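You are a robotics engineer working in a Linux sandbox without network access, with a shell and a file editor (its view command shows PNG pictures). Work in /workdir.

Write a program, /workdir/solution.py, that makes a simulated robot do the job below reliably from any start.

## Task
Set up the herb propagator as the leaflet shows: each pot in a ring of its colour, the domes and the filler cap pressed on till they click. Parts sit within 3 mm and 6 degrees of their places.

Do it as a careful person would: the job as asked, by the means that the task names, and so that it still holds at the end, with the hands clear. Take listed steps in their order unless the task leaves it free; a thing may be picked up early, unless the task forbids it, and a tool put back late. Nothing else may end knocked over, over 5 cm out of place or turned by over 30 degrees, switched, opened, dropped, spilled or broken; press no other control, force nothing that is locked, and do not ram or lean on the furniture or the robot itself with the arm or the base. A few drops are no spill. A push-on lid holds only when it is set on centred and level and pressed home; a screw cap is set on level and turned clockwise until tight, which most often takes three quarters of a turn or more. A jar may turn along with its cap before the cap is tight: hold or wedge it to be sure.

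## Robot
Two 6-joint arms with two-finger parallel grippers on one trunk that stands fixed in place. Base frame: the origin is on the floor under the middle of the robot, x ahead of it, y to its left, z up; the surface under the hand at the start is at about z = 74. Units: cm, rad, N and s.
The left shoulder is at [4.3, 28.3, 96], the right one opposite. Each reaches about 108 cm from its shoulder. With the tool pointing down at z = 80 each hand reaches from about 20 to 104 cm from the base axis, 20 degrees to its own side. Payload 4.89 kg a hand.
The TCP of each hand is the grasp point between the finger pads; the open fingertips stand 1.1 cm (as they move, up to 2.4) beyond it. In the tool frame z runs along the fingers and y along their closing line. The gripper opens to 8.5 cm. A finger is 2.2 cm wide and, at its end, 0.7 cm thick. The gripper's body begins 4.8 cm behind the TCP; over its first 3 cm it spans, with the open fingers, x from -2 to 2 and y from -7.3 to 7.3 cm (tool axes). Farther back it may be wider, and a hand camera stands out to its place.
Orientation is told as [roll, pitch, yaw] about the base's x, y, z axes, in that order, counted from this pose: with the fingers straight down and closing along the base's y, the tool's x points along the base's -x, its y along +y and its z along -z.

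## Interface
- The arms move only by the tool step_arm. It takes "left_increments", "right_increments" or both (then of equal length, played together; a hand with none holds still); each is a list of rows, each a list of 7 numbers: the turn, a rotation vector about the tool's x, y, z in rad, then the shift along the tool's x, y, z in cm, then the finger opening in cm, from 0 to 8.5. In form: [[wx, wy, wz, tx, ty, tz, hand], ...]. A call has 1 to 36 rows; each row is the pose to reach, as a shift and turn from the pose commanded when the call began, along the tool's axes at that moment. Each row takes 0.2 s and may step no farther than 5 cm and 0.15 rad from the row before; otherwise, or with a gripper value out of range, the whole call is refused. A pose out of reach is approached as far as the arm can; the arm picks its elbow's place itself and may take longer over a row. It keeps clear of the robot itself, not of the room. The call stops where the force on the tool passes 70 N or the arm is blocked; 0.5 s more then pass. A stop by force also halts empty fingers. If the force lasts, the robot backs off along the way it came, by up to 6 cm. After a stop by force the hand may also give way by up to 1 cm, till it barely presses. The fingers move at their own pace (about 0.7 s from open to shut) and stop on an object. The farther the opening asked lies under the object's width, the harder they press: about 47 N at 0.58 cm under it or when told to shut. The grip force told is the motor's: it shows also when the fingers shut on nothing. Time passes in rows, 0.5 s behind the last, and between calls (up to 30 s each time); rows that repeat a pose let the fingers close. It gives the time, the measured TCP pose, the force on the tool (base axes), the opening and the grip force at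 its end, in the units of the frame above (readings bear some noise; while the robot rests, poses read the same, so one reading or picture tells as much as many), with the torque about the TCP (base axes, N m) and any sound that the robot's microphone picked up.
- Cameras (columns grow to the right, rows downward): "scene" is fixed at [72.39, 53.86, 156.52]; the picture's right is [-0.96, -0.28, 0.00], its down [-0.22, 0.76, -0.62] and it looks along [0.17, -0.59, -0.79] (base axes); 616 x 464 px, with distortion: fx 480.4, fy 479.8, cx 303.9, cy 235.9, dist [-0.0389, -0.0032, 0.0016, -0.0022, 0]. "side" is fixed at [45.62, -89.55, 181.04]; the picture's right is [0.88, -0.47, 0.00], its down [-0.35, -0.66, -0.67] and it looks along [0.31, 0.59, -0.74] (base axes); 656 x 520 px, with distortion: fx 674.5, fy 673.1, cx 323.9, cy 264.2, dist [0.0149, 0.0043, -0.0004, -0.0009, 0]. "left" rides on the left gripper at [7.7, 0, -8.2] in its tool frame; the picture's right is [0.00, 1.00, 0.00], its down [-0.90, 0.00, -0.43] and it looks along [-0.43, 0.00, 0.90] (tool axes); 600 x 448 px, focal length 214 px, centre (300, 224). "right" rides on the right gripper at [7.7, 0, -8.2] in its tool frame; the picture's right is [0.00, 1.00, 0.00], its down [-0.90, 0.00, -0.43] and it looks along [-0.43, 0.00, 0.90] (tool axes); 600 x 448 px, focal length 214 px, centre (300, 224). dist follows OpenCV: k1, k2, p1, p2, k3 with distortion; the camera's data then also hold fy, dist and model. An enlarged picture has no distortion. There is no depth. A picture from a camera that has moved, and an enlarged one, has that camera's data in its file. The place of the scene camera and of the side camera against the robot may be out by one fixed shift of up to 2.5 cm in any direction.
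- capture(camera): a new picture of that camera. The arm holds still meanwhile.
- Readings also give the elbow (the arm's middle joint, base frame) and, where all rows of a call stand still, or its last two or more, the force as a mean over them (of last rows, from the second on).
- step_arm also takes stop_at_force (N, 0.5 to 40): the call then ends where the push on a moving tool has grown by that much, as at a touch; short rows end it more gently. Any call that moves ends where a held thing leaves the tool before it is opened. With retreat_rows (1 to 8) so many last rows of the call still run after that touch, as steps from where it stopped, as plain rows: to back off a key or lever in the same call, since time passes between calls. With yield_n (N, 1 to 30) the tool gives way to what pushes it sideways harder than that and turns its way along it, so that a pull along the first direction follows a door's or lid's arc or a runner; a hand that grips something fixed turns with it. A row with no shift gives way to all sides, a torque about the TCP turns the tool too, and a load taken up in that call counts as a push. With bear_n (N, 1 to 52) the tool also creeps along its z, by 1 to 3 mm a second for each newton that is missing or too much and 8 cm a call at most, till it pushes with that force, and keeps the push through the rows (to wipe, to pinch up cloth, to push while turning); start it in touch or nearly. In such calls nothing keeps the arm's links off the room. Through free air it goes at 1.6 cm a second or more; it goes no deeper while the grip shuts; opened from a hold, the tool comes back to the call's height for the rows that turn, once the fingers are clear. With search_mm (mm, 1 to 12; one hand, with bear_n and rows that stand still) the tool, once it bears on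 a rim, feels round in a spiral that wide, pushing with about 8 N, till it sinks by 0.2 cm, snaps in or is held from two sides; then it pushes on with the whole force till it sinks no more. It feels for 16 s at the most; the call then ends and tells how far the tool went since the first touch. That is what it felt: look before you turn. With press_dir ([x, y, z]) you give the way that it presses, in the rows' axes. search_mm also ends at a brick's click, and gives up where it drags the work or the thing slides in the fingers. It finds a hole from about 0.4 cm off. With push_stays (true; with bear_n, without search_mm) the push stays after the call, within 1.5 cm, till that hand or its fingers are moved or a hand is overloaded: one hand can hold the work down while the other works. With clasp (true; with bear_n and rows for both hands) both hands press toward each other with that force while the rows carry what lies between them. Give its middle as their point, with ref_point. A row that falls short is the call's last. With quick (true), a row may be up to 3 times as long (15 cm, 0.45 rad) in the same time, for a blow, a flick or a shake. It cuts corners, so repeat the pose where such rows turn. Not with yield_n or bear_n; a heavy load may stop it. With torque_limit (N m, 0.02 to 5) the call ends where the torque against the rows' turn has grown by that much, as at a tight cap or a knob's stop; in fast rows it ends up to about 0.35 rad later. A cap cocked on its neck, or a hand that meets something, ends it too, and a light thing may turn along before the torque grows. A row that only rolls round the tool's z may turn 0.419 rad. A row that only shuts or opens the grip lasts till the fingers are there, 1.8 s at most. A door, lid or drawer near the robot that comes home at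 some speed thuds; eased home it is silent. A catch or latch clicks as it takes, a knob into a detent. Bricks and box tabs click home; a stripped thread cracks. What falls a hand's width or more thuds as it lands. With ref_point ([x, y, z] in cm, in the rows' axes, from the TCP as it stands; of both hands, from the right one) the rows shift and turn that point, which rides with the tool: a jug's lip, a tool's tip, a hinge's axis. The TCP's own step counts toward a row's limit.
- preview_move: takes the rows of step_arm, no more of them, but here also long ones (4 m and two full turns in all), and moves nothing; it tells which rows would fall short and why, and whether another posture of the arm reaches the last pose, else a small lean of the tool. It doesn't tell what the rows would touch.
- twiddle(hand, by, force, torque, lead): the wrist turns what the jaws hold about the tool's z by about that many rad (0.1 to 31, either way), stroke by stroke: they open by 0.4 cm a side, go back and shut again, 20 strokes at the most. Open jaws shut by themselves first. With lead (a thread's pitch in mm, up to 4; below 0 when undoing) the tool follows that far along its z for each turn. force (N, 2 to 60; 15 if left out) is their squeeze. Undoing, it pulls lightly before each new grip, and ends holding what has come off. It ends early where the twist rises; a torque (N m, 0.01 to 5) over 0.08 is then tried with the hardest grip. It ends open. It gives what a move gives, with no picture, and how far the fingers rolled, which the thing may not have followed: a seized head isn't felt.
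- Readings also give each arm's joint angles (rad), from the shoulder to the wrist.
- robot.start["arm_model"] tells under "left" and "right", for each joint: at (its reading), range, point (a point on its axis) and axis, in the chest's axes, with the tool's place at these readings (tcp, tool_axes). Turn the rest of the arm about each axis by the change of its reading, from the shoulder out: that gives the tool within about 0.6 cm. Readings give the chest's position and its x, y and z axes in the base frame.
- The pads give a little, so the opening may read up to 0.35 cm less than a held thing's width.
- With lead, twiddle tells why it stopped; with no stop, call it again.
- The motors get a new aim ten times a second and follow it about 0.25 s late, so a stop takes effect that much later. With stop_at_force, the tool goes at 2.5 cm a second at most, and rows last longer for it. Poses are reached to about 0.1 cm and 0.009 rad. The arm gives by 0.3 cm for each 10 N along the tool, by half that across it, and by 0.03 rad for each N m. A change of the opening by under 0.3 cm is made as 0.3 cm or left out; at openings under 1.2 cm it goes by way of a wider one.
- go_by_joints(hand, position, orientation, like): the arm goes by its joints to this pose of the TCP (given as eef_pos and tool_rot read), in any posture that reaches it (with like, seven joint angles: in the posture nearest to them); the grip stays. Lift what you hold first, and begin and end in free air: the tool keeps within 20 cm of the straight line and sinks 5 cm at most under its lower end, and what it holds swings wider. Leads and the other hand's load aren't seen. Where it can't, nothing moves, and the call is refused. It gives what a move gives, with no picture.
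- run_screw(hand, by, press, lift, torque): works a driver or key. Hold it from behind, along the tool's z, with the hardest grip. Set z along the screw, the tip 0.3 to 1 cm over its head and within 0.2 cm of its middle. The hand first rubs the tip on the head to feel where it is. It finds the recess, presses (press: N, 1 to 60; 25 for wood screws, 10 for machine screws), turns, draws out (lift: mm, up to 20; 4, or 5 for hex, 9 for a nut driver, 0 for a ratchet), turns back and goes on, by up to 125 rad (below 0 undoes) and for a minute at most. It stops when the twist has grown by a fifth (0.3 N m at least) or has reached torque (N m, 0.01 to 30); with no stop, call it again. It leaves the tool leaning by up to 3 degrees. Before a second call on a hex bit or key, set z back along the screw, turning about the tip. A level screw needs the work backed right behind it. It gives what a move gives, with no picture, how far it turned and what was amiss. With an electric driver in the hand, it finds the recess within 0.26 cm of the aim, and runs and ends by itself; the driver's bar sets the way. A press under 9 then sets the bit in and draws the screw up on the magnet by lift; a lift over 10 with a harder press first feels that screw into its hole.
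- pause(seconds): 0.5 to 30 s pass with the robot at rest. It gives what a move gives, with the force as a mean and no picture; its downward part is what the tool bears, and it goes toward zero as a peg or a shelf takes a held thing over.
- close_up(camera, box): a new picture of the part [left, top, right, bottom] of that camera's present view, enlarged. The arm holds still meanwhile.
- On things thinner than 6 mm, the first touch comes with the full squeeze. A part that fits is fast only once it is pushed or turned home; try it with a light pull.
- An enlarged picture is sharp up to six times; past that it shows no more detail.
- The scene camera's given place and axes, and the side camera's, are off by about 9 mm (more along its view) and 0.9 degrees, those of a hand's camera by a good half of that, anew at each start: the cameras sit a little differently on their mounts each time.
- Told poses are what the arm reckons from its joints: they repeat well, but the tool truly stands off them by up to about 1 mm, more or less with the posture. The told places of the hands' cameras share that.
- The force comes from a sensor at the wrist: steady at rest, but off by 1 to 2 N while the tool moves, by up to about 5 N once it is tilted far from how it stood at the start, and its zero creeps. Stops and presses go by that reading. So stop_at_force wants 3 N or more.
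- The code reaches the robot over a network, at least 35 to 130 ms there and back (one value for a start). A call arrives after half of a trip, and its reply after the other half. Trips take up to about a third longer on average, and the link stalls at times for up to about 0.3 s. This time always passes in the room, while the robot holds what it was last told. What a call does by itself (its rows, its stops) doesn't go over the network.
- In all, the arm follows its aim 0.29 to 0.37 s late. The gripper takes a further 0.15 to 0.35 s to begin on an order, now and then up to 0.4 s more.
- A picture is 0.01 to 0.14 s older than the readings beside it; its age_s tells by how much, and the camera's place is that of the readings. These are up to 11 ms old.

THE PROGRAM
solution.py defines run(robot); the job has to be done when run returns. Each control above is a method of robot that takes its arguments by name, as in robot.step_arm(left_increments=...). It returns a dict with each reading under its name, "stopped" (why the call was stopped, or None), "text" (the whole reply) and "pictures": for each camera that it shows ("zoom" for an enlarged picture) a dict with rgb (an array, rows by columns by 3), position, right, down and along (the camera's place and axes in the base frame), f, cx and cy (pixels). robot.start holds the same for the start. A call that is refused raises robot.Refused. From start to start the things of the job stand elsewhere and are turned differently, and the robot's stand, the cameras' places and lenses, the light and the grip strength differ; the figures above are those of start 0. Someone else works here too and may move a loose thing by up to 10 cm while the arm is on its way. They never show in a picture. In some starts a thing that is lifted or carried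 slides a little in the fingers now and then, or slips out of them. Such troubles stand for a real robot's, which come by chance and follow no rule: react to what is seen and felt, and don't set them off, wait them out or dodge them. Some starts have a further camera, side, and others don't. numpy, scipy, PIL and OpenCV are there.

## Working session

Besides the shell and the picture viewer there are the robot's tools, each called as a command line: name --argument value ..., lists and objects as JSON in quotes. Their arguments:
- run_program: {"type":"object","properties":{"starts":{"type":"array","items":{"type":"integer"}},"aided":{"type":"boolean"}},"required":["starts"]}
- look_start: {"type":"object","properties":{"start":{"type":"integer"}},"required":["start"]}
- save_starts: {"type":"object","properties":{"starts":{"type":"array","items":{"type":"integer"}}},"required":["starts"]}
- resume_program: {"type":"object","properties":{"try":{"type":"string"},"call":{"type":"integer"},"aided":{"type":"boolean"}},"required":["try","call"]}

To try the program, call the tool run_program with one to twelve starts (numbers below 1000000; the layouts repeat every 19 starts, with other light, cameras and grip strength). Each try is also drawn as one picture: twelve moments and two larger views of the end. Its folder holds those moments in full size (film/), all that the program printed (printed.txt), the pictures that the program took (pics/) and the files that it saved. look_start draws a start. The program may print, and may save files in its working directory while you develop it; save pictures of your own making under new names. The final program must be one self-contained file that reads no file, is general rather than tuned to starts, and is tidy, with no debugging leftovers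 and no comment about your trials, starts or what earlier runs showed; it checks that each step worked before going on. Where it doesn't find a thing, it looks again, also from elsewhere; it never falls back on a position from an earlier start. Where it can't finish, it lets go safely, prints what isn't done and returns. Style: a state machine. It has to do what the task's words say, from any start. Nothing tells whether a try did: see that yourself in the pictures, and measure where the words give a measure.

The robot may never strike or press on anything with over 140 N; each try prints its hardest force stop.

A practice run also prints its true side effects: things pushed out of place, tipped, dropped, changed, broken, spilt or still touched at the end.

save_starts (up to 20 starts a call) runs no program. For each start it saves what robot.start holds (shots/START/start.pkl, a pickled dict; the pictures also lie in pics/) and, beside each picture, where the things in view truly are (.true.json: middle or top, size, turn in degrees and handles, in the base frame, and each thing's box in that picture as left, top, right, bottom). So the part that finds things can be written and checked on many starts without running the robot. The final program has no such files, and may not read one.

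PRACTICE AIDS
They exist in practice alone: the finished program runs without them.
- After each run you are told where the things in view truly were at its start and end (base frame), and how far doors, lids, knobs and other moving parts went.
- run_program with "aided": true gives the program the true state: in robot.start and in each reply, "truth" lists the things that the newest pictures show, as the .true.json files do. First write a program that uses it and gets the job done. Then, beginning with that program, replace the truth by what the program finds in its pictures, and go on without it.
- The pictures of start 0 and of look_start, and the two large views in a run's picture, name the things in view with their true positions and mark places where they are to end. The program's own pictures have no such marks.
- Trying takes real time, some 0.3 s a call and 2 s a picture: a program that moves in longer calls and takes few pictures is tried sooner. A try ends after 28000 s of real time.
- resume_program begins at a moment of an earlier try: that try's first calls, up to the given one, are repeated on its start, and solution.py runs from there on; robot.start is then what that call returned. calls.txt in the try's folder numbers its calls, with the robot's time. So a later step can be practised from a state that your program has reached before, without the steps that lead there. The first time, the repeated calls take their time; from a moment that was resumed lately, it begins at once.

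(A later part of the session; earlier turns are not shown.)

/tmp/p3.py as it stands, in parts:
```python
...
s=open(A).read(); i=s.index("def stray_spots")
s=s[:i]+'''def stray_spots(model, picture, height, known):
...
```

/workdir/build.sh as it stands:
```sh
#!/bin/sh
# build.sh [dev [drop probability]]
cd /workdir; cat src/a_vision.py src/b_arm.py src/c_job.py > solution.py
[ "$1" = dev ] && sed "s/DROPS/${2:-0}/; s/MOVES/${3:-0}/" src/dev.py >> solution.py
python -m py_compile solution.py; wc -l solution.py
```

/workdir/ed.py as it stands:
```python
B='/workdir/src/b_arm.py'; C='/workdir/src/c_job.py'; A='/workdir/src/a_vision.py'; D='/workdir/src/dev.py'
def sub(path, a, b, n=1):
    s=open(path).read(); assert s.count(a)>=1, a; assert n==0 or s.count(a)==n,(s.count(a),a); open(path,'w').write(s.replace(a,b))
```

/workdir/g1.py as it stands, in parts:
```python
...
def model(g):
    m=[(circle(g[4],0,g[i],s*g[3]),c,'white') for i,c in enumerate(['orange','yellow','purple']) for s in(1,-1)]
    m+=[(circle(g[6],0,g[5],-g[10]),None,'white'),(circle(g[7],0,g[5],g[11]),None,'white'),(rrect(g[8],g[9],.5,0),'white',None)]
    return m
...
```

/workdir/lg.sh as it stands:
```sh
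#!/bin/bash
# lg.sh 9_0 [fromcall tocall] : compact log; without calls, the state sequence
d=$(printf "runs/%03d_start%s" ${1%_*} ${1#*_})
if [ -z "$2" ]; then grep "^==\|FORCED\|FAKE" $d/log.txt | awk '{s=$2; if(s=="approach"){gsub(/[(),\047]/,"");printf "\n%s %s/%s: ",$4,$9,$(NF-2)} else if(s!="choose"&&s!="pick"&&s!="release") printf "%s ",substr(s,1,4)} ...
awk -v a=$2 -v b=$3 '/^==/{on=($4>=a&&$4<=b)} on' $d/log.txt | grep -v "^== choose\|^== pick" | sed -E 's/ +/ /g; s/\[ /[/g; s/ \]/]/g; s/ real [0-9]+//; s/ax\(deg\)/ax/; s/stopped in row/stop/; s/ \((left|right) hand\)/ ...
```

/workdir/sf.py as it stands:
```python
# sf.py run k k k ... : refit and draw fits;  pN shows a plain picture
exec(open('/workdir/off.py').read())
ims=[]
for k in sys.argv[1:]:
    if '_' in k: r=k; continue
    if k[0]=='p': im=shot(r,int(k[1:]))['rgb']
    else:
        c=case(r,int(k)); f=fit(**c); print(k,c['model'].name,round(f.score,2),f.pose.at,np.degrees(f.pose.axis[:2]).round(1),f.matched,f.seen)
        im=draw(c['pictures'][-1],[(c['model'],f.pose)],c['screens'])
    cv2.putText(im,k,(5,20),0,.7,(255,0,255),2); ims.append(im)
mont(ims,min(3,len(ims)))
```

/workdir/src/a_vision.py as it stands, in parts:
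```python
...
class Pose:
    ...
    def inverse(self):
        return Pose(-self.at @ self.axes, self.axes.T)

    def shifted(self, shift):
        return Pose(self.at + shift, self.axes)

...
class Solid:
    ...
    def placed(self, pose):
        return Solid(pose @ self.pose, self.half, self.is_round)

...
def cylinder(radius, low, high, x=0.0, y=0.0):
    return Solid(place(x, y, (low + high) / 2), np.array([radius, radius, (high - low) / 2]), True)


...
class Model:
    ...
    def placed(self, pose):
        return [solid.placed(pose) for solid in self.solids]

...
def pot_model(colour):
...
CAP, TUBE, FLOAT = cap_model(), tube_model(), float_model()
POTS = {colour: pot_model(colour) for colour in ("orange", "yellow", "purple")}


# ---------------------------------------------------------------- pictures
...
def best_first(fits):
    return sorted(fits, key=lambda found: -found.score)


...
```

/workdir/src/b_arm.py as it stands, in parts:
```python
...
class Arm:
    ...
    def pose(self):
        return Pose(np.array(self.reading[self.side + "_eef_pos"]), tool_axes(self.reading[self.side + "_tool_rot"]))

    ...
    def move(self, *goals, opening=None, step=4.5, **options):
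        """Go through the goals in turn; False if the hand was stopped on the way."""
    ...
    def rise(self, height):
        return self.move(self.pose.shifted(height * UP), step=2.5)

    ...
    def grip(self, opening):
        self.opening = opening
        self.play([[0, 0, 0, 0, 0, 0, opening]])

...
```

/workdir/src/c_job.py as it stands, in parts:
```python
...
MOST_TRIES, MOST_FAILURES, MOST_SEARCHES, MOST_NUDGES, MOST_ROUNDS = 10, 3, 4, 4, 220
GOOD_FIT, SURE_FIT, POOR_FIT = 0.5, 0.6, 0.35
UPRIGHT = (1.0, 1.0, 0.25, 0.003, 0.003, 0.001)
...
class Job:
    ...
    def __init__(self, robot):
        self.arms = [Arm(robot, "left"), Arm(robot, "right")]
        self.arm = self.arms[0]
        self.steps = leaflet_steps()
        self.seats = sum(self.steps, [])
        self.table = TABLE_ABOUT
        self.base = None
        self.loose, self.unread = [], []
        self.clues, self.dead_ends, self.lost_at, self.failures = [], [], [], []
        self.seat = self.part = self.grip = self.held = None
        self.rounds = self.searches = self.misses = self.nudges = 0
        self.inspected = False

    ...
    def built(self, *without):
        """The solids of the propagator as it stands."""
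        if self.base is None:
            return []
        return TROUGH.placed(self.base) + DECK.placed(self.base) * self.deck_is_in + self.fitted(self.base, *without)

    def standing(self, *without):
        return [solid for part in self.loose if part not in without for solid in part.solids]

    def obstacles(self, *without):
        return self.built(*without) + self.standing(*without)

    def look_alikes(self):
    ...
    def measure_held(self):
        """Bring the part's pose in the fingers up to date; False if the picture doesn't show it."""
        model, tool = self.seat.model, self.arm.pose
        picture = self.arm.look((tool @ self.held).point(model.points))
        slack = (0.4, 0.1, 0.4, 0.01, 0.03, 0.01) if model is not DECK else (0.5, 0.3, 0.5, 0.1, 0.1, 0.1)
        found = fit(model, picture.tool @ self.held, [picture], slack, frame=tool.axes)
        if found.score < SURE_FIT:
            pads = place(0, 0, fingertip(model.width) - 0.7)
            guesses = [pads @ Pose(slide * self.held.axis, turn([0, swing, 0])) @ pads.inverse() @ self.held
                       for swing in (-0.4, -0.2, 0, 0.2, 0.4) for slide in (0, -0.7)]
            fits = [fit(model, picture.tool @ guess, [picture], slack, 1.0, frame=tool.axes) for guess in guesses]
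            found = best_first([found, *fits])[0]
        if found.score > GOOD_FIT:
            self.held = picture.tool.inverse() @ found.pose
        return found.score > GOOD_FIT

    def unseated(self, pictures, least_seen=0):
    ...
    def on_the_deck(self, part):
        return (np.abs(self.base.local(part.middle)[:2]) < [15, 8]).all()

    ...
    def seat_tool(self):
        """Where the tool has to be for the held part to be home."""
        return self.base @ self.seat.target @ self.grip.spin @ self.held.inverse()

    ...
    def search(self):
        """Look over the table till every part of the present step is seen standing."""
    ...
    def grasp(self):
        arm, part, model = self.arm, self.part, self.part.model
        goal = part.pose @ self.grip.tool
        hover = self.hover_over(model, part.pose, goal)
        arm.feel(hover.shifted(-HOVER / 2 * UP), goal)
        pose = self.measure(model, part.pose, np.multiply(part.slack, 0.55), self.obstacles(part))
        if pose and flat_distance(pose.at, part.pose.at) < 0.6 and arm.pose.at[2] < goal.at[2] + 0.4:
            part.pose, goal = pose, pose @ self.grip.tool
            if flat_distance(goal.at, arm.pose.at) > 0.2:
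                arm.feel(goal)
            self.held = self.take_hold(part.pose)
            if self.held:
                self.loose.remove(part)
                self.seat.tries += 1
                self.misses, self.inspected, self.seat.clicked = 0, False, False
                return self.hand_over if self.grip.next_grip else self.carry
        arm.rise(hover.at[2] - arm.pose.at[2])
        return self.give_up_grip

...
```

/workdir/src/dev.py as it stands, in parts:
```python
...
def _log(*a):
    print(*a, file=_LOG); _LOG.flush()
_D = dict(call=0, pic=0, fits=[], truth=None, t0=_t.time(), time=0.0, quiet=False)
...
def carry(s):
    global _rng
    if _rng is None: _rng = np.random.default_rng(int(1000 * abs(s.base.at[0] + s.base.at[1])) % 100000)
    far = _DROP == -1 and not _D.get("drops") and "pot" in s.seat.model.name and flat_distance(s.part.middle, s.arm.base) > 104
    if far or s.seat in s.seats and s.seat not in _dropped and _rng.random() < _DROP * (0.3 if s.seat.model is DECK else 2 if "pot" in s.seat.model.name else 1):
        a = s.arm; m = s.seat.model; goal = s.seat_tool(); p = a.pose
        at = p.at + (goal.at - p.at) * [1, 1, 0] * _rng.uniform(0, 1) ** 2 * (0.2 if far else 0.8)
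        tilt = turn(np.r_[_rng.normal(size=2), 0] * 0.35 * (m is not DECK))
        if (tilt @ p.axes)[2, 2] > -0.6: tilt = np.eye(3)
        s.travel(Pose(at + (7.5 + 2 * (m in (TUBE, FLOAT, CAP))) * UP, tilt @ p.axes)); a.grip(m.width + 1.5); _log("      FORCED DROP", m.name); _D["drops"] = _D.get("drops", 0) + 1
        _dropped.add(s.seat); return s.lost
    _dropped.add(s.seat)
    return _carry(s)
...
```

View /workdir/v/a.png

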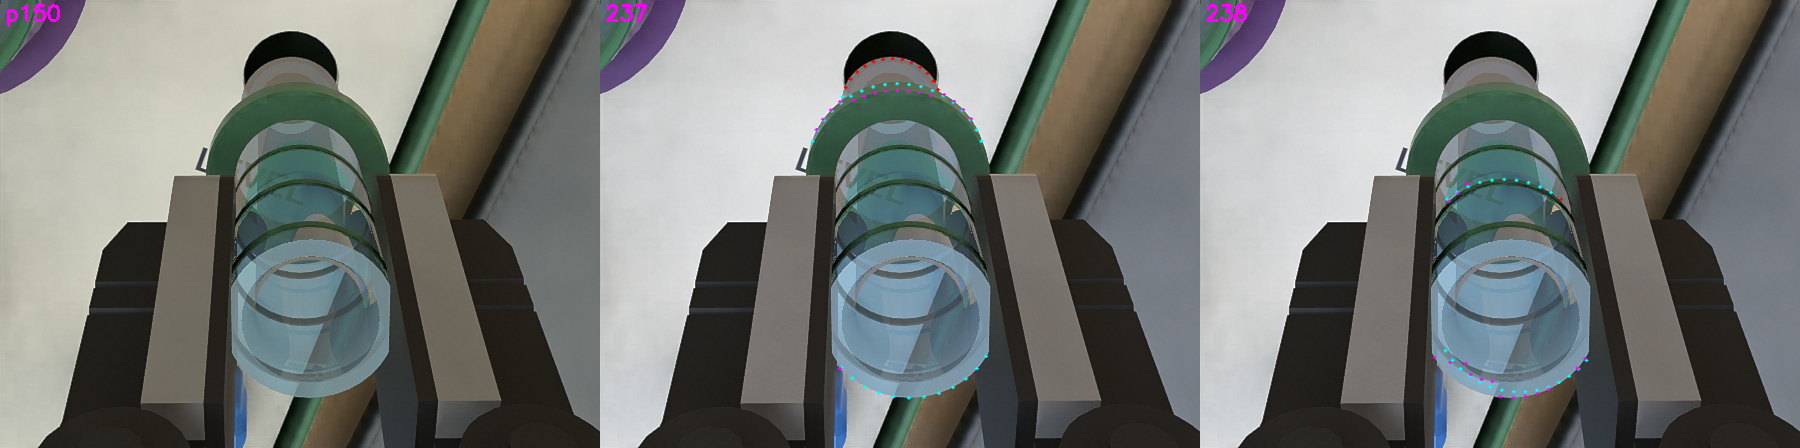

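```bash
cd /workdir && cat > /tmp/p.py <<'EOF'
from ed import *
sub(C, '''            found = best_first([found, *fits])[0]
        if found.score > GOOD_FIT:
            self.held = picture.tool.inverse() @ found.pose
        return found.score > GOOD_FIT
''', '''            better = [slid for slid in fits if slid.score > GOOD_FIT and slid.matched.sum() > 1.3 * found.matched.sum()]
            found = best_first([found, *better])[0]
        if found.score > POOR_FIT:
            self.held = picture.tool.inverse() @ found.pose
        return found.score > POOR_FIT
''')
sub(C, "        self.loose, self.unread = [], []\n", "        self.loose, self.holders, self.unread = [], [], []\n")
sub(C, "        return self.built(*without) + self.standing(*without)\n", "        return self.built(*without) + self.standing(*without) + self.holders\n")
sub(C, '''                self.loose.remove(part)
                self.seat.tries += 1
''', '''                self.loose.remove(part)
                if model in (TUBE, FLOAT) and part.slack is UPRIGHT and not self.on_the_deck(part):
                    self.holders.append(HOLDER.placed(part.pose))
                self.seat.tries += 1
''')
sub(A, '''POTS = {colour: pot_model(colour) for colour in ("orange", "yellow", "purple")}
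''', '''POTS = {colour: pot_model(colour) for colour in ("orange", "yellow", "purple")}
HOLDER = cylinder(1.3, 0, 2.0)
''')
EOF
PYTHONPATH=. python /tmp/p.py
grep -A12 "fit306 " runs/027_start40/log.txt | sed -E 's/ +/ /g' | cut -c1-170; grep -A12 "fit352 " runs/028_start50/log.txt | sed -E 's/ +/ /g' | cut -c1-170; python sf.py 33_42 p153 p154 p155
```

```text
 fit306 gauge tube p382 s0.58 [86.12 -5.06 79.69] d [-0.09 0.04 -0.26] ax(deg) [ 0.3 -0.1] [10 8 10]/[18 14 10] ERR [-0.06 0.03 -0.31] tilt 0 
 fit307 gauge tube p382 s0.39 [83.84 -5.48 80.24] d [ 0.06 -0.05 -0.1 ] ax(deg) [22.1 3.2] [ 0 14 0]/[12 18 0] ERR [-0.89 -0.17 -0.06] tilt 0 
 fit308 gauge tube p382 s0.40 [83.67 -5.47 79.57] d [-0.11 -0.03 -0.07] ax(deg) [22. 3.2] [ 0 14 0]/[12 17 0] ERR [-1.07 -0.16 -0.73] tilt 0 
 fit309 gauge tube p382 s0.44 [84.68 -5.3 80.01] d [-0.3 -0.03 -0.02] ax(deg) [12.2 1.7] [10 6 0]/[13 17 0] ERR [-0.71 -0.08 -0.08] tilt 0 
 fit310 gauge tube p382 s0.76 [85.49 -5.17 79.74] d [0.52 0.1 0.42] ax(deg) [9.7 1.5] [17 15 0]/[18 18 0] ERR [-0.06 0.03 -0.31] tilt 0 
 fit311 gauge tube p382 s0.87 [86.15 -5.05 79.86] d [-0.06 0.05 -0.1 ] ax(deg) [-0.3 -0.2] [17 13 10]/[17 13 10] ERR [-0.07 0.03 -0.15] tilt 0 
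 fit312 gauge tube p382 s0.80 [86.04 -5.07 79.27] d [-0.16 0.04 0.02] ax(deg) [-0.4 0. ] [18 11 10]/[18 14 11] ERR [-0.19 0.04 -0.73] tilt 0 
 fit313 gauge tube p382 s0.43 [86.88 -4.98 80.4 ] d [-0.54 -0.04 0.27] ax(deg) [-11.2 -1.4] [17 1 0]/[17 1 18] ERR [-0.06 0.03 0.32] tilt 0 
 fit314 gauge tube p382 s0.40 [86.42 -4.99 78.93] d [-1. -0.05 -0.49] ax(deg) [-7.9 -1. ] [16 6 2]/[19 19 16] ERR [-0.31 0.05 -1.1 ] tilt 0 
 fit315 gauge tube p382 s0.26 [88.81 -4.73 80.34] d [ 0.23 0.06 -0.2 ] ax(deg) [-22. -2.9] [2 8 0]/[22 10 0] ERR [1.15 0.18 0.05] tilt 0 
 fit316 gauge tube p382 s0.26 [88.55 -4.85 79.66] d [-0.04 -0.06 -0.19] ax(deg) [-21.9 -2.7] [ 1 11 0]/[27 14 0] ERR [ 0.9 0.07 -0.63] tilt 0 
== insert call 807 t 1282 real 1493 ('gauge tube', 'in LEVEL', 1)
 #808 1286s l 16rows [85.38 -5.13 82.44] [ 0. 0.3 -3.01] F [-0.7, -1.6, 1.6] gap 1.68 42.3 ['stopped in row 16 (left hand): touch; the commanded pose now lies on t']
 fit352 dome p259 s0.21 [83.8 2.32 82.97] d [ 0.17 -0.03 0.79] ax(deg) [-1.5 -0. ] [10 13 0]/[48 15 0] ERR [-3.36 -4.18 4.27] tilt 30 
 fit353 dome p259 s0.00 [83.04 2.25 82.23] d [0. 0. 0.] ax(deg) [22. 3.9] [0 0 0]/[48 0 0] ERR [-3.14 -4.08 3.34] tilt 30 
 fit354 dome p259 s0.00 [83.04 2.25 81.53] d [0. 0. 0.] ax(deg) [22. 3.9] [0 0 0]/[48 0 0] ERR [-3.14 -4.08 2.64] tilt 30 
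 fit355 dome p259 s0.00 [83.33 2.3 82.17] d [0. 0. 0.] ax(deg) [11.2 2.2] [0 0 0]/[48 0 0] ERR [-3.3 -4.11 3.42] tilt 30 
 fit356 dome p259 s0.00 [83.33 2.3 81.47] d [0. 0. 0.] ax(deg) [11.2 2.2] [0 0 0]/[48 0 0] ERR [-3.3 -4.11 2.72] tilt 30 
 fit357 dome p259 s0.21 [83.8 2.33 82.98] d [ 0.17 -0.02 0.8 ] ax(deg) [-1.5 -0. ] [10 13 0]/[48 16 0] ERR [-3.36 -4.17 4.28] tilt 30 
 fit358 dome p259 s0.03 [83.49 2.32 81.56] d [-0.14 -0.03 0.08] ax(deg) [-0.1 0.3] [ 0 12 0]/[48 13 0] ERR [-3.61 -4.17 2.86] tilt 30 
 fit359 dome p259 s0.21 [83.79 2.34 82.23] d [-0.13 -0.06 -0.01] ax(deg) [-11.4 -1.7] [10 15 0]/[48 24 0] ERR [-3.79 -4.23 3.49] tilt 30 
 fit360 dome p259 s0.18 [83.78 2.33 82.17] d [-0.14 -0.07 0.62] ax(deg) [-12.1 -1.7] [ 8 16 0]/[48 25 0] ERR [-3.83 -4.24 3.42] tilt 30 
 fit361 dome p259 s0.64 [84.12 2.41 82.5 ] d [-0.07 -0.03 0.12] ax(deg) [-24.5 -4.1] [33 30 0]/[48 31 0] ERR [-4.01 -4.26 3.56] tilt 30 
 fit362 dome p259 s0.61 [84.12 2.41 82.45] d [-0.07 -0.03 0.78] ax(deg) [-25.1 -4.2] [31 30 0]/[48 31 0] ERR [-4.03 -4.26 3.5 ] tilt 30 
== put_down call 606 t 1088 real 1506 ('dome', 'on the pot in the front purple ring', 2)
 #607 1089s l 3rows [83.22 2.3 90.11] [ 0. 0.2 -2.98] F [-0.7, 0.2, 0.1] gap 4.93 21.9 ['stops so far: 1, the hardest at 70 N']
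```

View /workdir/v/a.png

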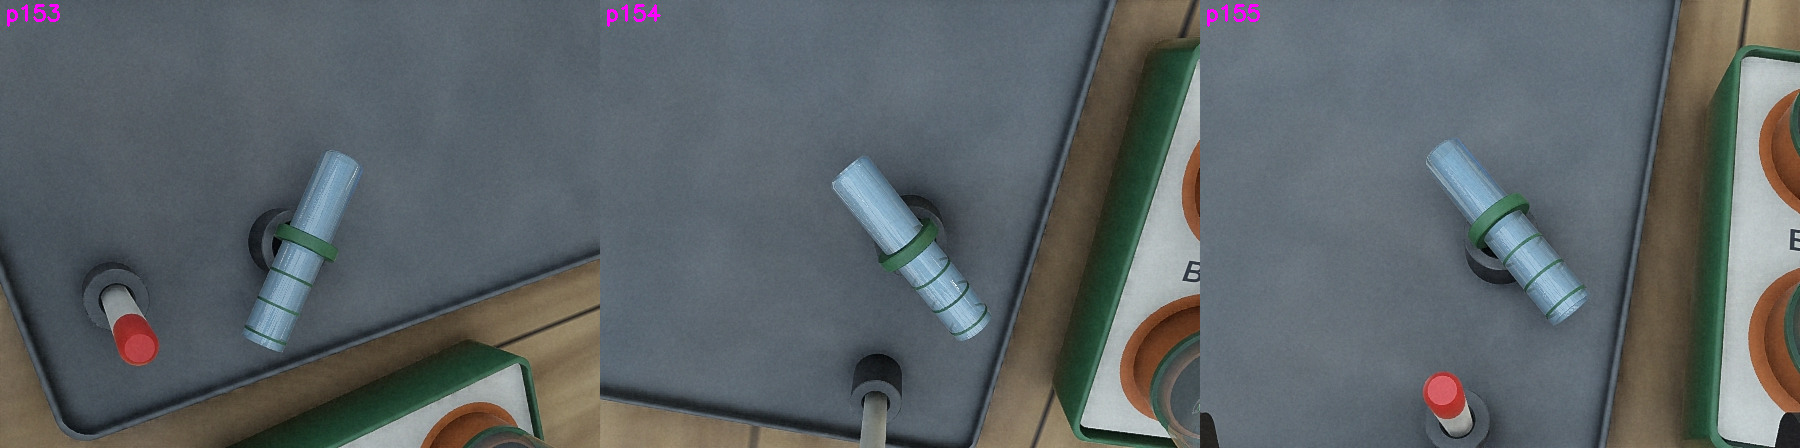

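```bash
cd /workdir && ./lg.sh 33_66 59 104 200 | grep -v "loose:\|fit[0-9]* \(dome\|float\|gauge\|filler\|[a-z]* pot\)" | head -50; echo; ./lg.sh 33_57 39 53 200 | head -24; echo;  ./lg.sh 33_57 193 206 200
```

```text
== approach call 59 t 96 ('deck', 'in the trough', 0)
 grip left cost 1.49 pick [0.01 0.2 -1.66] put [0. 0.2 3.06] [89.15 33.42 74.95] lean 1 
 #60 99s l 10rows [90. 32.97 87.72] [0.02 0.2 -1.66] F [-0.5, -0.1, 0.1] gap 3.33 0.0 
 #61 101s l 5rows [90.05 32.93 84.61] [0.01 0.2 -1.66] F [-0.5, 0.3, 0.2] gap 3.33 0.0 
 fit37 deck p22 s0.98 [89.13 33.41 74.77] d [-0.02 -0.01 -0.19] ax [0.1 0] yaw 0.01 ERR [0.03 0.11 0.02] tilt 0 yaw 0.0 
== grasp call 63 t 101 ('deck', 'in the trough', 0)
 #64 105s l 18rows [90.18 32.94 77.78] [0. 0.2 -1.65] F [-0.6, -0.2, -0.2] gap 3.33 0.0 
 fit38 deck p23 s0.98 [89.14 33.41 74.76] d [0.01 0 -0.01] ax [0.1 0] yaw 0.03 ERR [0.04 0.11 0.01] tilt 0 yaw 0.0 
 #66 107s l 1rows [90.18 32.94 77.78] [0. 0.2 -1.65] F [-1.0, -0.2, 0.6] gap 1.95 35.2 
== carry call 66 t 107 ('deck', 'in the trough', 1)
 #67 109s l 6rows [90.16 32.95 89.67] [0. 0.2 -1.65] F [-0.4, 0.0, -2.1] gap 1.95 35.7 
 #68 112s l 14rows [71.62 -3.74 97.57] [0.01 0.19 3.06] F [-0.4, 0.5, -1.3] gap 1.95 35.5 
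== align call 68 t 112 ('deck', 'in the trough', 1)
 fit39 trough p24 s0.86 [84.92 -2.91 77.89] d [-0.21 -0.11 0.13] ax [-0.1 0.1] yaw -89.49 ERR [-0.08 0.09 0.09] tilt 0 yaw -90.0 
 fit40 deck p25 s0.91 [72.09 -2.81 94.56] d [0.02 -0.01 -0.01] ax [0.5 0.1] yaw -90.04 ERR [0.1 -0.01 0.01] tilt 1 yaw -90.0 
 #71 114s l 5rows [84.74 -3.72 86.38] [0.01 0.2 3.06] F [-0.6, 0.1, -1.3] gap 1.95 35.5 
 #72 116s l 4rows [84.67 -3.78 83.59] [0.01 0.2 3.06] F [-0.4, 0.3, -1.2] gap 1.95 35.8 
== insert call 72 t 116 ('deck', 'in the trough', 1)
 #73 118s l 11rows [84.66 -3.76 81.58] [0. 0.21 3.06] F [-1.8, 0.3, 3.4] gap 1.95 35.1 ['stop 9: touch
 #74 120s l 2rows [84.65 -3.74 83.59] [0.01 0.2 3.06] F [-0.3, 0.0, -1.6] gap 1.95 35.1 
== put_down call 74 t 120 ('deck', 'in the trough', 1)
 #75 121s l 4rows [84.66 -3.76 89.55] [0.01 0.2 3.06] F [-0.5, 0.2, -1.8] gap 1.95 35.3 
 #76 125s l 14rows [89.9 32.97 89.69] [0. 0.2 -1.65] F [-0.3, 0.3, -1.6] gap 1.95 35.2 
 #77 128s l 9rows [90.06 32.89 81.83] [0. 0.2 -1.66] F [-0.3, 0.3, -1.3] gap 1.95 35.6 
 #78 131s l 11rows [90.16 32.88 78.14] [0.01 0.2 -1.66] F [-0.3, 0.4, -1.0] gap 1.95 35.2 ['stop 11: touch
 #79 133s l 1rows [90.16 32.88 78.14] [0.01 0.2 -1.66] F [-0.5, 0.6, 0.0] gap 3.27 0.1 
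 #80 134s l 4rows [90.1 32.97 84.57] [0.01 0.2 -1.66] F [-0.1, 0.2, -0.5] gap 3.27 0.1 
== find_trough call 80 t 134 ('deck', 'in the trough', 1)
 #81 135s l 3rows [90.1 32.96 88.77] [0.01 0.2 -1.66] F [-0.4, 0.2, -0.3] gap 3.27 0.1 
 #82 139s l 14rows [75.01 -0.87 95.42] [0. 0.39 -3.03] F [-0.3, 0.6, 0.4] gap 8.53 0.0 
 fit41 trough p26 s0.93 [85.12 -2.72 77.59] d [-0.38 0.53 -0.17] ax [0.6 0.6] yaw -89.88 ERR [0.1 0.26 -0.21] tilt 0 yaw -90.0 
 fit42 trough p26 s0.34 [77.77 -9.4 78.26] d [-1.23 -2.15 0.5] ax [-0.1 0.2] yaw 0.06 ERR [-7.23 -6.41 0.46] tilt 0 yaw -90.0 
 fit43 trough p26 s0.41 [92.17 -9.66 77.85] d [0.17 -1.91 0.09] ax [-0.1 0.] yaw -179.82 ERR [7.17 -6.66 0.05] tilt 0 yaw -90.0 
 fit44 trough p26 s0.43 [85.12 6.55 77.31] d [-1.88 -1.95 -0.45] ax [0. 0.2] yaw -89.92 ERR [0.12 9.55 -0.49] tilt 0 yaw -90.0 
 fit45 trough p26 s0.32 [85.13 10.72 77.3] d [-0.12 -0.78 -0.46] ax [0. 0.] yaw -90.00 ERR [0.13 13.72 -0.5] tilt 0 yaw -90.0 
 fit46 trough p26 s0.22 [85.25 -23.98 77.55] d [-1.5 0.52 -0.21] ax [0.1 0.] yaw -89.52 ERR [0.24 -20.99 -0.25] tilt 0 yaw -90.0 
 fit47 trough p26 s0.06 [82.31 -24.65 77.75] d [0.31 -0.9 -0.01] ax [0. 0.] yaw -103.27 ERR [-2.69 -21.65 -0.05] tilt 0 yaw -90.0 
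 fit48 trough p26 s0.41 [85.17 -12.52 77.47] d [1.92 0.73 -0.29] ax [0. 0.3] yaw -89.66 ERR [0.17 -9.53 -0.33] tilt 0 yaw -90.0 
 #84 141s l 3rows [80.66 -2.68 91.01] [0 0.26 3.14] F [-0.4, -0.1, 0.4] gap 8.53 0.0 
 #86 143s l 6rows [80.77 -5.1 90.94] [0. 0.29 -2.64] F [-0.7, 0.3, 0.3] gap 8.53 0.0 
 fit49 trough p28 s0.88 [85.12 -2.81 77.72] d [0. -0.09 -0.04] ax [0 0.] yaw -89.91 ERR [0.12 0.19 -0.08] tilt 0 yaw -90.0 
== approach call 87 t 143 ('deck', 'in the trough', 1)
 grip left cost 1.43 pick [0. 0.2 -1.66] put [0. 0.2 3.06] [89.22 33.36 75.11] lean 0 
 #88 146s l 10rows [90.17 32.83 85.42] [0. 0.2 -1.66] F [-0.4, -0.3, 0.0] gap 3.27 0.0 
 #89 147s l 2rows [90.26 32.9 84.59] [0 0.21 -1.66] F [-0.5, -0.2, -0.2] gap 3.27 0.0 
 fit51 deck p30 s0.98 [89.16 33.19 75.13] d [-0.06 -0.17 0.02] ax [0.1 -2.6] yaw 4.47 ERR [-0.04 0.05 -0.02] tilt 3 yaw 4.0 
== grasp call 91 t 147 ('deck', 'in the trough', 1)
 #92 152s l 18rows [90.11 32.66 78.13] [0. 0.25 -1.58] F [-0.3, 0.0, -0.2] gap 3.27 0.0 
 fit52 deck p31 s0.98 [89.18 33.24 75.14] d [0.02 0.04 0.01] ax [0.1 -2.6] yaw 4.47 ERR [-0.02 0.09 -0.01] tilt 3 yaw 4.0 
 #94 153s l 1rows [90.11 32.66 78.16] [0. 0.25 -1.58] F [-0.3, 0.0, -0.3] gap 1.95 38.5 

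== relay call 39 t 66 None
== approach call 39 t 66 ('deck', 'aside', 0)
 grip left cost 1.35 pick [0. 0.21 -2.85] put [0. 0.21 -2.85] [96.87 29.12 75.3] lean 1 
 #40 70s l 11rows [97.15 29.06 85.22] [0.01 0.21 -2.85] F [0.7, 0.2, 0.3] gap 3.28 0.0 
 #41 71s l 2rows [97.41 29.03 84.71] [0. 0.21 -2.85] F [0.5, 0.7, 0.4] gap 3.28 0.1 
 fit26 deck p16 s0.98 [96.87 29.23 75.28] d [-0.01 0.11 -0.03] ax [-1.8 -0.1] yaw 1.66 ERR [0.03 0.03 0.03] tilt 2 yaw 1.0 
== grasp call 43 t 71 ('deck', 'aside', 0)
 #44 76s l 17rows [97.37 29.08 78.35] [0 0.23 -2.85] F [0.8, 0.9, 0.6] gap 3.28 0.1 
 fit27 deck p17 s0.02 [96.83 29.59 75.32] d [-0.03 0.36 0.05] ax [-1.8 -0.3] yaw 0.72 ERR [6.9 1.49 0.17] tilt 1 yaw 0.0 
 #46 78s l 4rows [97.26 29.13 84.62] [0 0.23 -2.85] F [0.8, 0.9, 0.1] gap 3.28 0.1 
== give_up_grip call 46 t 78 ('deck', 'aside', 0)
== examine call 46 t 78 ('deck', 'aside', 0)
 clues [('deck', [96.8, 29.2, 76.5])]
 #47 79s l 2rows [97.28 29.12 85.53] [0 0.23 -2.85] F [0.6, 0.8, 0.0] gap 3.28 0.0 
 #48 82s l 12rows [89.11 25.77 95.35] [0.4 0.2 -1.47] F [1.7, 1.7, 0.6] gap 8.47 0.0 
 #50 85s l 13rows [90.86 30.64 97.11] [0 0. -2.67] F [-0.2, 0.0, -0.4] gap 8.47 0.1 
 #52 88s l 7rows [85. 23.23 92.2] [0.01 0.75 -2.67] F [2.6, 2.8, 1.6] gap 8.47 0.2 
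 fit28 deck p20 s1.00 [89.97 28.18 75.16] d [0 0 0.] ax [-1.4 -0.1] yaw 0.34 ERR [0.04 0.07 0.01] tilt 1 yaw 0.0 
 fit29 deck p20 s1.00 [89.97 28.18 75.16] d [0 0 0] ax [-1.4 -0.1] yaw 0.34 ERR [0.04 0.07 0.01] tilt 1 yaw 0.0 
 fit30 deck p20 s1.00 [89.97 28.18 75.16] d [0 0 0] ax [-1.4 -0.1] yaw 0.34 ERR [0.04 0.07 0.01] tilt 1 yaw 0.0 
== approach call 53 t 88 ('deck', 'in the trough', 0)
 grip left cost 1.56 pick [0.02 0.31 -1.73] put [0 0.3 2.97] [89.97 28.18 75.16] lean 1 
 #54 93s l 12rows [90.77 27.49 85.61] [0.02 0.31 -1.73] F [-0.1, 1.2, 0.0] gap 3.28 0.0 
 #55 94s l 2rows [90.79 27.53 84.74] [0.03 0.3 -1.73] F [0.8, 1.0, -0.1] gap 3.28 0.1 

== carry call 194 t 340 ('yellow pot', 'in the back yellow ring', 1)
 #195 342s r 5rows [98.88 -34.02 89.1] [0. 0.2 2.79] F [0.1, 0.7, -0.4] gap 4.73 18.0 
 #196 344s r 8rows [88.4 -5.08 89.07] [0 0.2 -3.14] F [-0.3, 0.4, 0.2] gap 4.73 17.8 
 #197 346s r 5rows [88.29 -5.12 85.55] [0 0.2 -3.14] F [0.0, 1.1, 0.9] gap 4.73 18.1 
== align call 197 t 346 ('yellow pot', 'in the back yellow ring', 1)
 fit108 deck p74 s0.97 [85.17 -7.94 77.78] d [0.03 -0.04 -0.06] ax [0 -0.1] yaw -89.82 ERR [0.07 -0.04 0.03] tilt 0 yaw -90.0 
 fit109 yellow pot p75 s0.88 [88.73 -5.12 79.93] d [0.02 0.01 0.05] ax [0.1 -0.3] [0 11 7 20 28]/[0 16 7 20 28] ERR [0.13 -0.03 0.03] tilt 0 
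== insert call 199 t 346 ('yellow pot', 'in the back yellow ring', 1)
 #200 350s r 17rows [88.44 -5.08 81.57] [0. 0.2 -3.14] F [0.3, 0.4, 1.7] gap 4.73 17.1 ['stop 14: touch
 #201 351s r 3rows [88.44 -5.12 85.38] [0. 0.2 -3.14] F [0.0, 0.1, 0.3] gap 4.73 17.0 
== carry call 201 t 351 ('yellow pot', 'in the back yellow ring', 1)
 #202 353s r 3rows [88.38 -5.11 89.11] [0. 0.2 -3.14] F [0.2, 0.7, 0.3] gap 4.73 17.2 
 #203 354s r 2rows [88.38 -5.11 89.1] [0. 0.2 -3.14] F [0.1, 0.5, -0.1] gap 4.73 16.6 
 #204 356s r 5rows [88.4 -5.16 85.4] [-0.01 0.2 -3.14] F [-0.2, 0.6, 0.4] gap 4.73 16.7 
== align call 204 t 356 ('yellow pot', 'in the back yellow ring', 1)
 fit110 deck p76 s0.97 [85.17 -7.93 77.77] d [-0.01 0.01 -0.06] ax [0 -0.1] yaw -89.80 ERR [0.07 -0.03 0.02] tilt 0 yaw -90.0 
 fit111 yellow pot p77 s0.85 [88.75 -5.11 78.78] d [-0.05 0.01 -1.] ax [0.5 -0.5] [0 11 0 20 28]/[0 18 0 20 28] ERR [0.08 -0.04 0.18] tilt 1 
== insert call 206 t 356 ('yellow pot', 'in the back yellow ring', 1)
 #207 360s r 14rows [88.34 -5.13 81.58] [0. 0.21 -3.14] F [0.0, 0.3, 1.4] gap 4.73 16.6 ['stop 14: touch
 #208 361s r 1rows [88.34 -5.13 81.58] [0. 0.21 -3.14] F [0.0, 0.7, 1.0] gap 6.12 0.0 
 #209 362s r 3rows [88.36 -5.1 85.87] [0. 0.21 -3.14] F [-0.5, 0.2, 0.5] gap 6.12 0.1 
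```

```bash
cd /workdir && cat > h13.py <<'EOF'
# h13.py : error of the trough fit, and how the deck went in
import glob,re,numpy as np
E=[]
for d in sorted(glob.glob('runs/0[123]*_start*')):
    if int(d[5:8])<18: continue
    try: L=open(d+'/log.txt').read().split('\n')
    except: continue
    ins=[i for i,l in enumerate(L) if l.startswith('== insert') and "'deck', 'in the trough'" in l]
    if not ins: continue
    i=ins[0]; ft=max(k for k in range(i) if L[k].startswith('== find_trough')); end=next(k for k in range(ft+1,i) if L[k].startswith('=='))
    t=[l for l in L[ft:end] if ' trough ' in l and 'fit' in l][-1]; m=re.search(r'yaw (\S+) ERR \[(.*?)\] tilt \S+ yaw (\S+)',t)
    nxt=next(l for l in L[i+1:] if l.startswith('==')).split()[1]; mv=L[i+1]; F=re.search(r'F (\[.*?\])',mv).group(1)
    cd=[l for l in L[i:i+12] if 'fit' in l and ' deck ' in l][:1]
    p0=np.array(re.search(r's\d\.\d\d \[(.*?)\]',t).group(1).split(),float); p1=np.array(re.search(r's\d\.\d\d \[(.*?)\]',cd[0]).group(1).split(),float) if cd and nxt=='check_deck' else p0*np.nan
    if m: E.append(np.array(m.group(2).split(),float))
    print(d[5:],len(ins),nxt,'' if not m else 'err '+str(E[-1]),'after',(p1-p0).round(2),F)
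print(np.mean(E,0),np.std(E,0))
EOF
python h13.py | sed -E 's/ +/ /g'
```

```text
018_start0 1 release err [ 0.04 -0.16 0.01] after [nan nan nan] [-0.3, 0.1, 2.0]
018_start1 1 release err [0.16 0.1 0.04] after [nan nan nan] [-0.9, -0.5, 0.8]
018_start10 1 release err [0.13 0.24 0.02] after [nan nan nan] [-0.3, -0.1, 1.6]
018_start4 1 release err [0.06 0.16 0.08] after [nan nan nan] [1.4, 0.9, 0.2]
018_start7 1 release err [ 0.15 -0.15 0.01] after [nan nan nan] [-0.1, 0.4, 0.9]
018_start9 1 release err [0.08 0.11 0.07] after [nan nan nan] [-0.4, -0.5, 0.6]
019_start2 1 check_deck err [-0.05 -0.11 -0.01] after [0.14 0.09 0.06] [0.6, 0.0, -1.4]
019_start3 1 check_deck err [ 0.03 0.08 -0.02] after [ 0.02 -0.05 -0.01] [-0.5, 0.6, 1.5]
019_start5 1 check_deck err [ 0.09 -0.05 0.06] after [ 0.05 0.03 -0.02] [0.5, -0.6, 0.3]
019_start8 1 check_deck err [ 0.05 -0.02 0.05] after [-0.04 -0.03 -0.04] [0.2, 0.4, -0.4]
022_start21 1 check_deck after [ 0.05 -0.02 0.04] [0.8, -0.8, -0.3]
022_start25 1 check_deck after [ 0.02 -0.02 -0.01] [0.5, 0.3, 0.8]
022_start30 1 check_deck after [-0.04 0.02 0.01] [-0.8, 0.0, 1.2]
022_start31 1 check_deck after [ 0.03 0.05 -0.01] [-1.0, -0.9, 0.5]
022_start32 1 check_deck after [-0.08 0.02 0.06] [0.9, -0.5, 0.8]
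022_start33 1 check_deck after [-0.02 -0.03 0.01] [-0.8, 0.3, 0.6]
022_start34 1 check_deck after [-0.02 -0.03 -0.01] [-1.2, -0.6, 0.8]
022_start35 1 check_deck after [ 0.04 -0.02 0.04] [0.4, 0.1, 1.5]
022_start36 1 check_deck after [ 0.01 -0.04 0.03] [-0.2, -0.3, 0.5]
022_start37 1 check_deck after [ 0. -0.01 0.02] [-0.8, 0.8, 0.7]
027_start40 1 check_deck err [ 0.09 -0.1 0.02] after [ 0. 0.03 -0.02] [-1.0, -1.0, 2.4]
027_start41 1 check_deck err [0.09 0.06 0.05] after [ 0.03 0.06 -0.01] [0.8, -0.9, 1.5]
027_start42 1 check_deck err [0.04 0.15 0.06] after [-0.05 0.05 -0.01] [2.0, -0.5, 0.4]
027_start43 1 check_deck err [ 0.03 0.1 -0.08] after [-0.01 0.06 0.03] [0.6, -0.5, 0.1]
027_start44 1 check_deck err [0.09 0.05 0.01] after [-0.03 -0.04 0.01] [-1.2, -0.7, 0.7]
027_start45 1 check_deck err [ 0.16 -0.03 0.05] after [ 0. 0. -0.01] [-1.4, 0.1, 0.4]
028_start46 1 check_deck err [0.08 0.03 0.04] after [ 0.06 -0.02 -0.01] [-0.6, -0.5, 2.6]
028_start47 1 check_deck err [0.09 0.24 0.08] after [0.01 0.03 0.03] [0.0, 0.1, 0.3]
028_start48 1 check_deck err [-0. -0.06 -0.03] after [ 0. -0.04 0.05] [-1.2, -0.6, 0.4]
028_start49 1 check_deck err [0.12 0.09 0.07] after [-0.01 0. -0.02] [-0.3, 0.1, 1.3]
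028_start50 1 check_deck err [ 0.06 -0.17 -0.05] after [-0.02 -0.06 0.03] [0.6, 0.2, 0.3]
028_start51 1 check_deck err [ 0.1 -0.09 -0.03] after [ 0. -0.09 0.02] [-0.5, 0.0, 1.3]
028_start52 1 check_deck err [ 0.08 -0.15 -0.03] after [-0.03 -0.06 0.03] [0.2, 0.1, 0.6]
028_start53 1 check_deck err [ 0.03 0. -0.01] after [ 0.06 -0.01 -0.04] [0.7, -0.1, 0.8]
030_start4811 1 check_deck after [0.08 0.05 0.03] [-0.8, 0.8, 3.7]
030_start64 1 check_deck after [ 0.04 -0.02 -0.02] [-0.9, 0.0, 1.0]
030_start65 1 check_deck after [ 0. -0.01 0. ] [0.0, 0.8, 0.9]
030_start66 1 check_deck after [ 0.07 -0.05 0.01] [-0.9, 0.4, 1.1]
030_start67 1 check_deck after [0.02 0.01 0.01] [-0.9, 0.4, 0.8]
030_start68 1 check_deck after [-0.03 -0.04 0. ] [0.0, 0.4, 0.4]
030_start69 1 check_deck after [-0.02 -0.01 0.02] [-0.1, -0.2, 0.4]
030_start70 1 check_deck after [ 0. -0.08 0.02] [-0.1, 0.2, 1.0]
030_start71 1 check_deck after [-0.04 -0.02 0.03] [0.1, 0.0, -0.1]
030_start72 1 check_deck after [-0.05 0.02 0.01] [0.1, -0.2, 0.0]
030_start777001 1 check_deck after [0.03 0.08 0.01] [0.8, 1.0, 0.6]
030_start90210 1 check_deck after [-0.02 -0.02 0.02] [0.2, 1.2, 0.5]
031_start61 1 check_deck err [-0.03 0.04 0. ] after [ 0.01 -0.04 0. ] [-0.1, -0.3, 1.5]
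031_start66 1 check_deck err [ 0.12 0.19 -0.06] after [0. 0. 0.04] [-0.4, 0.0, 0.2]
031_start72 1 check_deck err [ 0.02 0.12 -0.03] after [-0.07 0.04 0.04] [0.2, 0.0, 0.2]
031_start90210 1 check_deck err [ 0.01 0.02 -0.06] after [-0.04 0.02 0. ] [0.2, 0.7, 0.9]
032_start48 1 check_deck err [-0. -0.06 -0.05] after [ 0.04 -0.07 0.05] [-0.3, -0.4, 0.6]
032_start50 1 check_deck err [ 0.06 -0.17 -0.06] after [ 0.02 -0.03 0.02] [-0.3, 0.8, 1.1]
032_start51 1 check_deck err [ 0.1 -0.1 -0.01] after [-0.02 -0.02 0.01] [-0.1, -0.4, 1.2]
032_start61 1 check_deck err [-0.02 0.02 0.03] after [-0.02 -0.06 -0.02] [0.2, -0.4, 1.7]
032_start72 1 check_deck err [0.01 0.12 0. ] after [-0.02 0.11 0.01] [0.8, -0.5, -0.5]
032_start90210 1 check_deck err [ 0.01 -0. -0.02] after [ 0.06 -0.01 0. ] [-0.2, 2.0, 0.1]
033_start40 1 check_deck err [ 0.08 -0.13 0.04] after [0.05 0.05 0.02] [-1.3, -0.8, 1.1]
033_start42 1 check_deck err [0.03 0.14 0.06] after [ 0.05 -0.09 0.01] [1.6, -0.7, -0.4]
033_start46 1 check_deck err [0.05 0.03 0.05] after [ 0.08 -0.03 -0.03] [-0.6, -0.8, 0.6]
033_start57 1 check_deck err [ 0.06 -0.02 -0. ] after [-0.02 0.07 0.03] [1.2, 0.5, 1.1]
033_start61 1 check_deck err [-0.01 0.05 -0.01] after [-0.04 -0.05 0. ] [0.3, -0.2, 0.7]
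033_start66 2 put_down err [ 0.13 0.2 -0.07] after [nan nan nan] [-1.8, 0.3, 3.4]
[0.0605 0.01925 0.00675] [0.05166962 0.11503016 0.04479886]
```

```bash
cd /workdir && cat > /tmp/p.py <<'EOF'
from ed import *
sub(D, '''    far = _DROP == -1 and''', '''    if _DROP == -4 and s.seat not in _dropped and s.seat in s.seats and _rng.random() < {TUBE: 1, FLOAT: 1, CAP: 0.5}.get(s.seat.model, 0):
        a = s.arm; p = a.pose; share = 0 if _rng.random() < 0.65 else _rng.uniform(0.05, 0.6); h = 12 if share else _rng.uniform(3, 12)
        a.rise(h); a.move(a.pose.shifted((s.seat_tool().at - p.at) * [1, 1, 0] * share + np.r_[_rng.normal(size=2) * 0.25, 0])); a.grip(s.seat.model.width + 1.0)
        _log("      FORCED DROP", s.seat.model.name, share, h); _D["drops"] = _D.get("drops", 0) + 1; _dropped.add(s.seat); return s.lost
    if _DROP == -4:
        for x in s.steps[2] + s.steps[3]: x.tries = MOST_TRIES
    far = _DROP == -1 and''')
EOF
PYTHONPATH=. python /tmp/p.py && ./build.sh dev -4 0
```

```text
2039 solution.py
```

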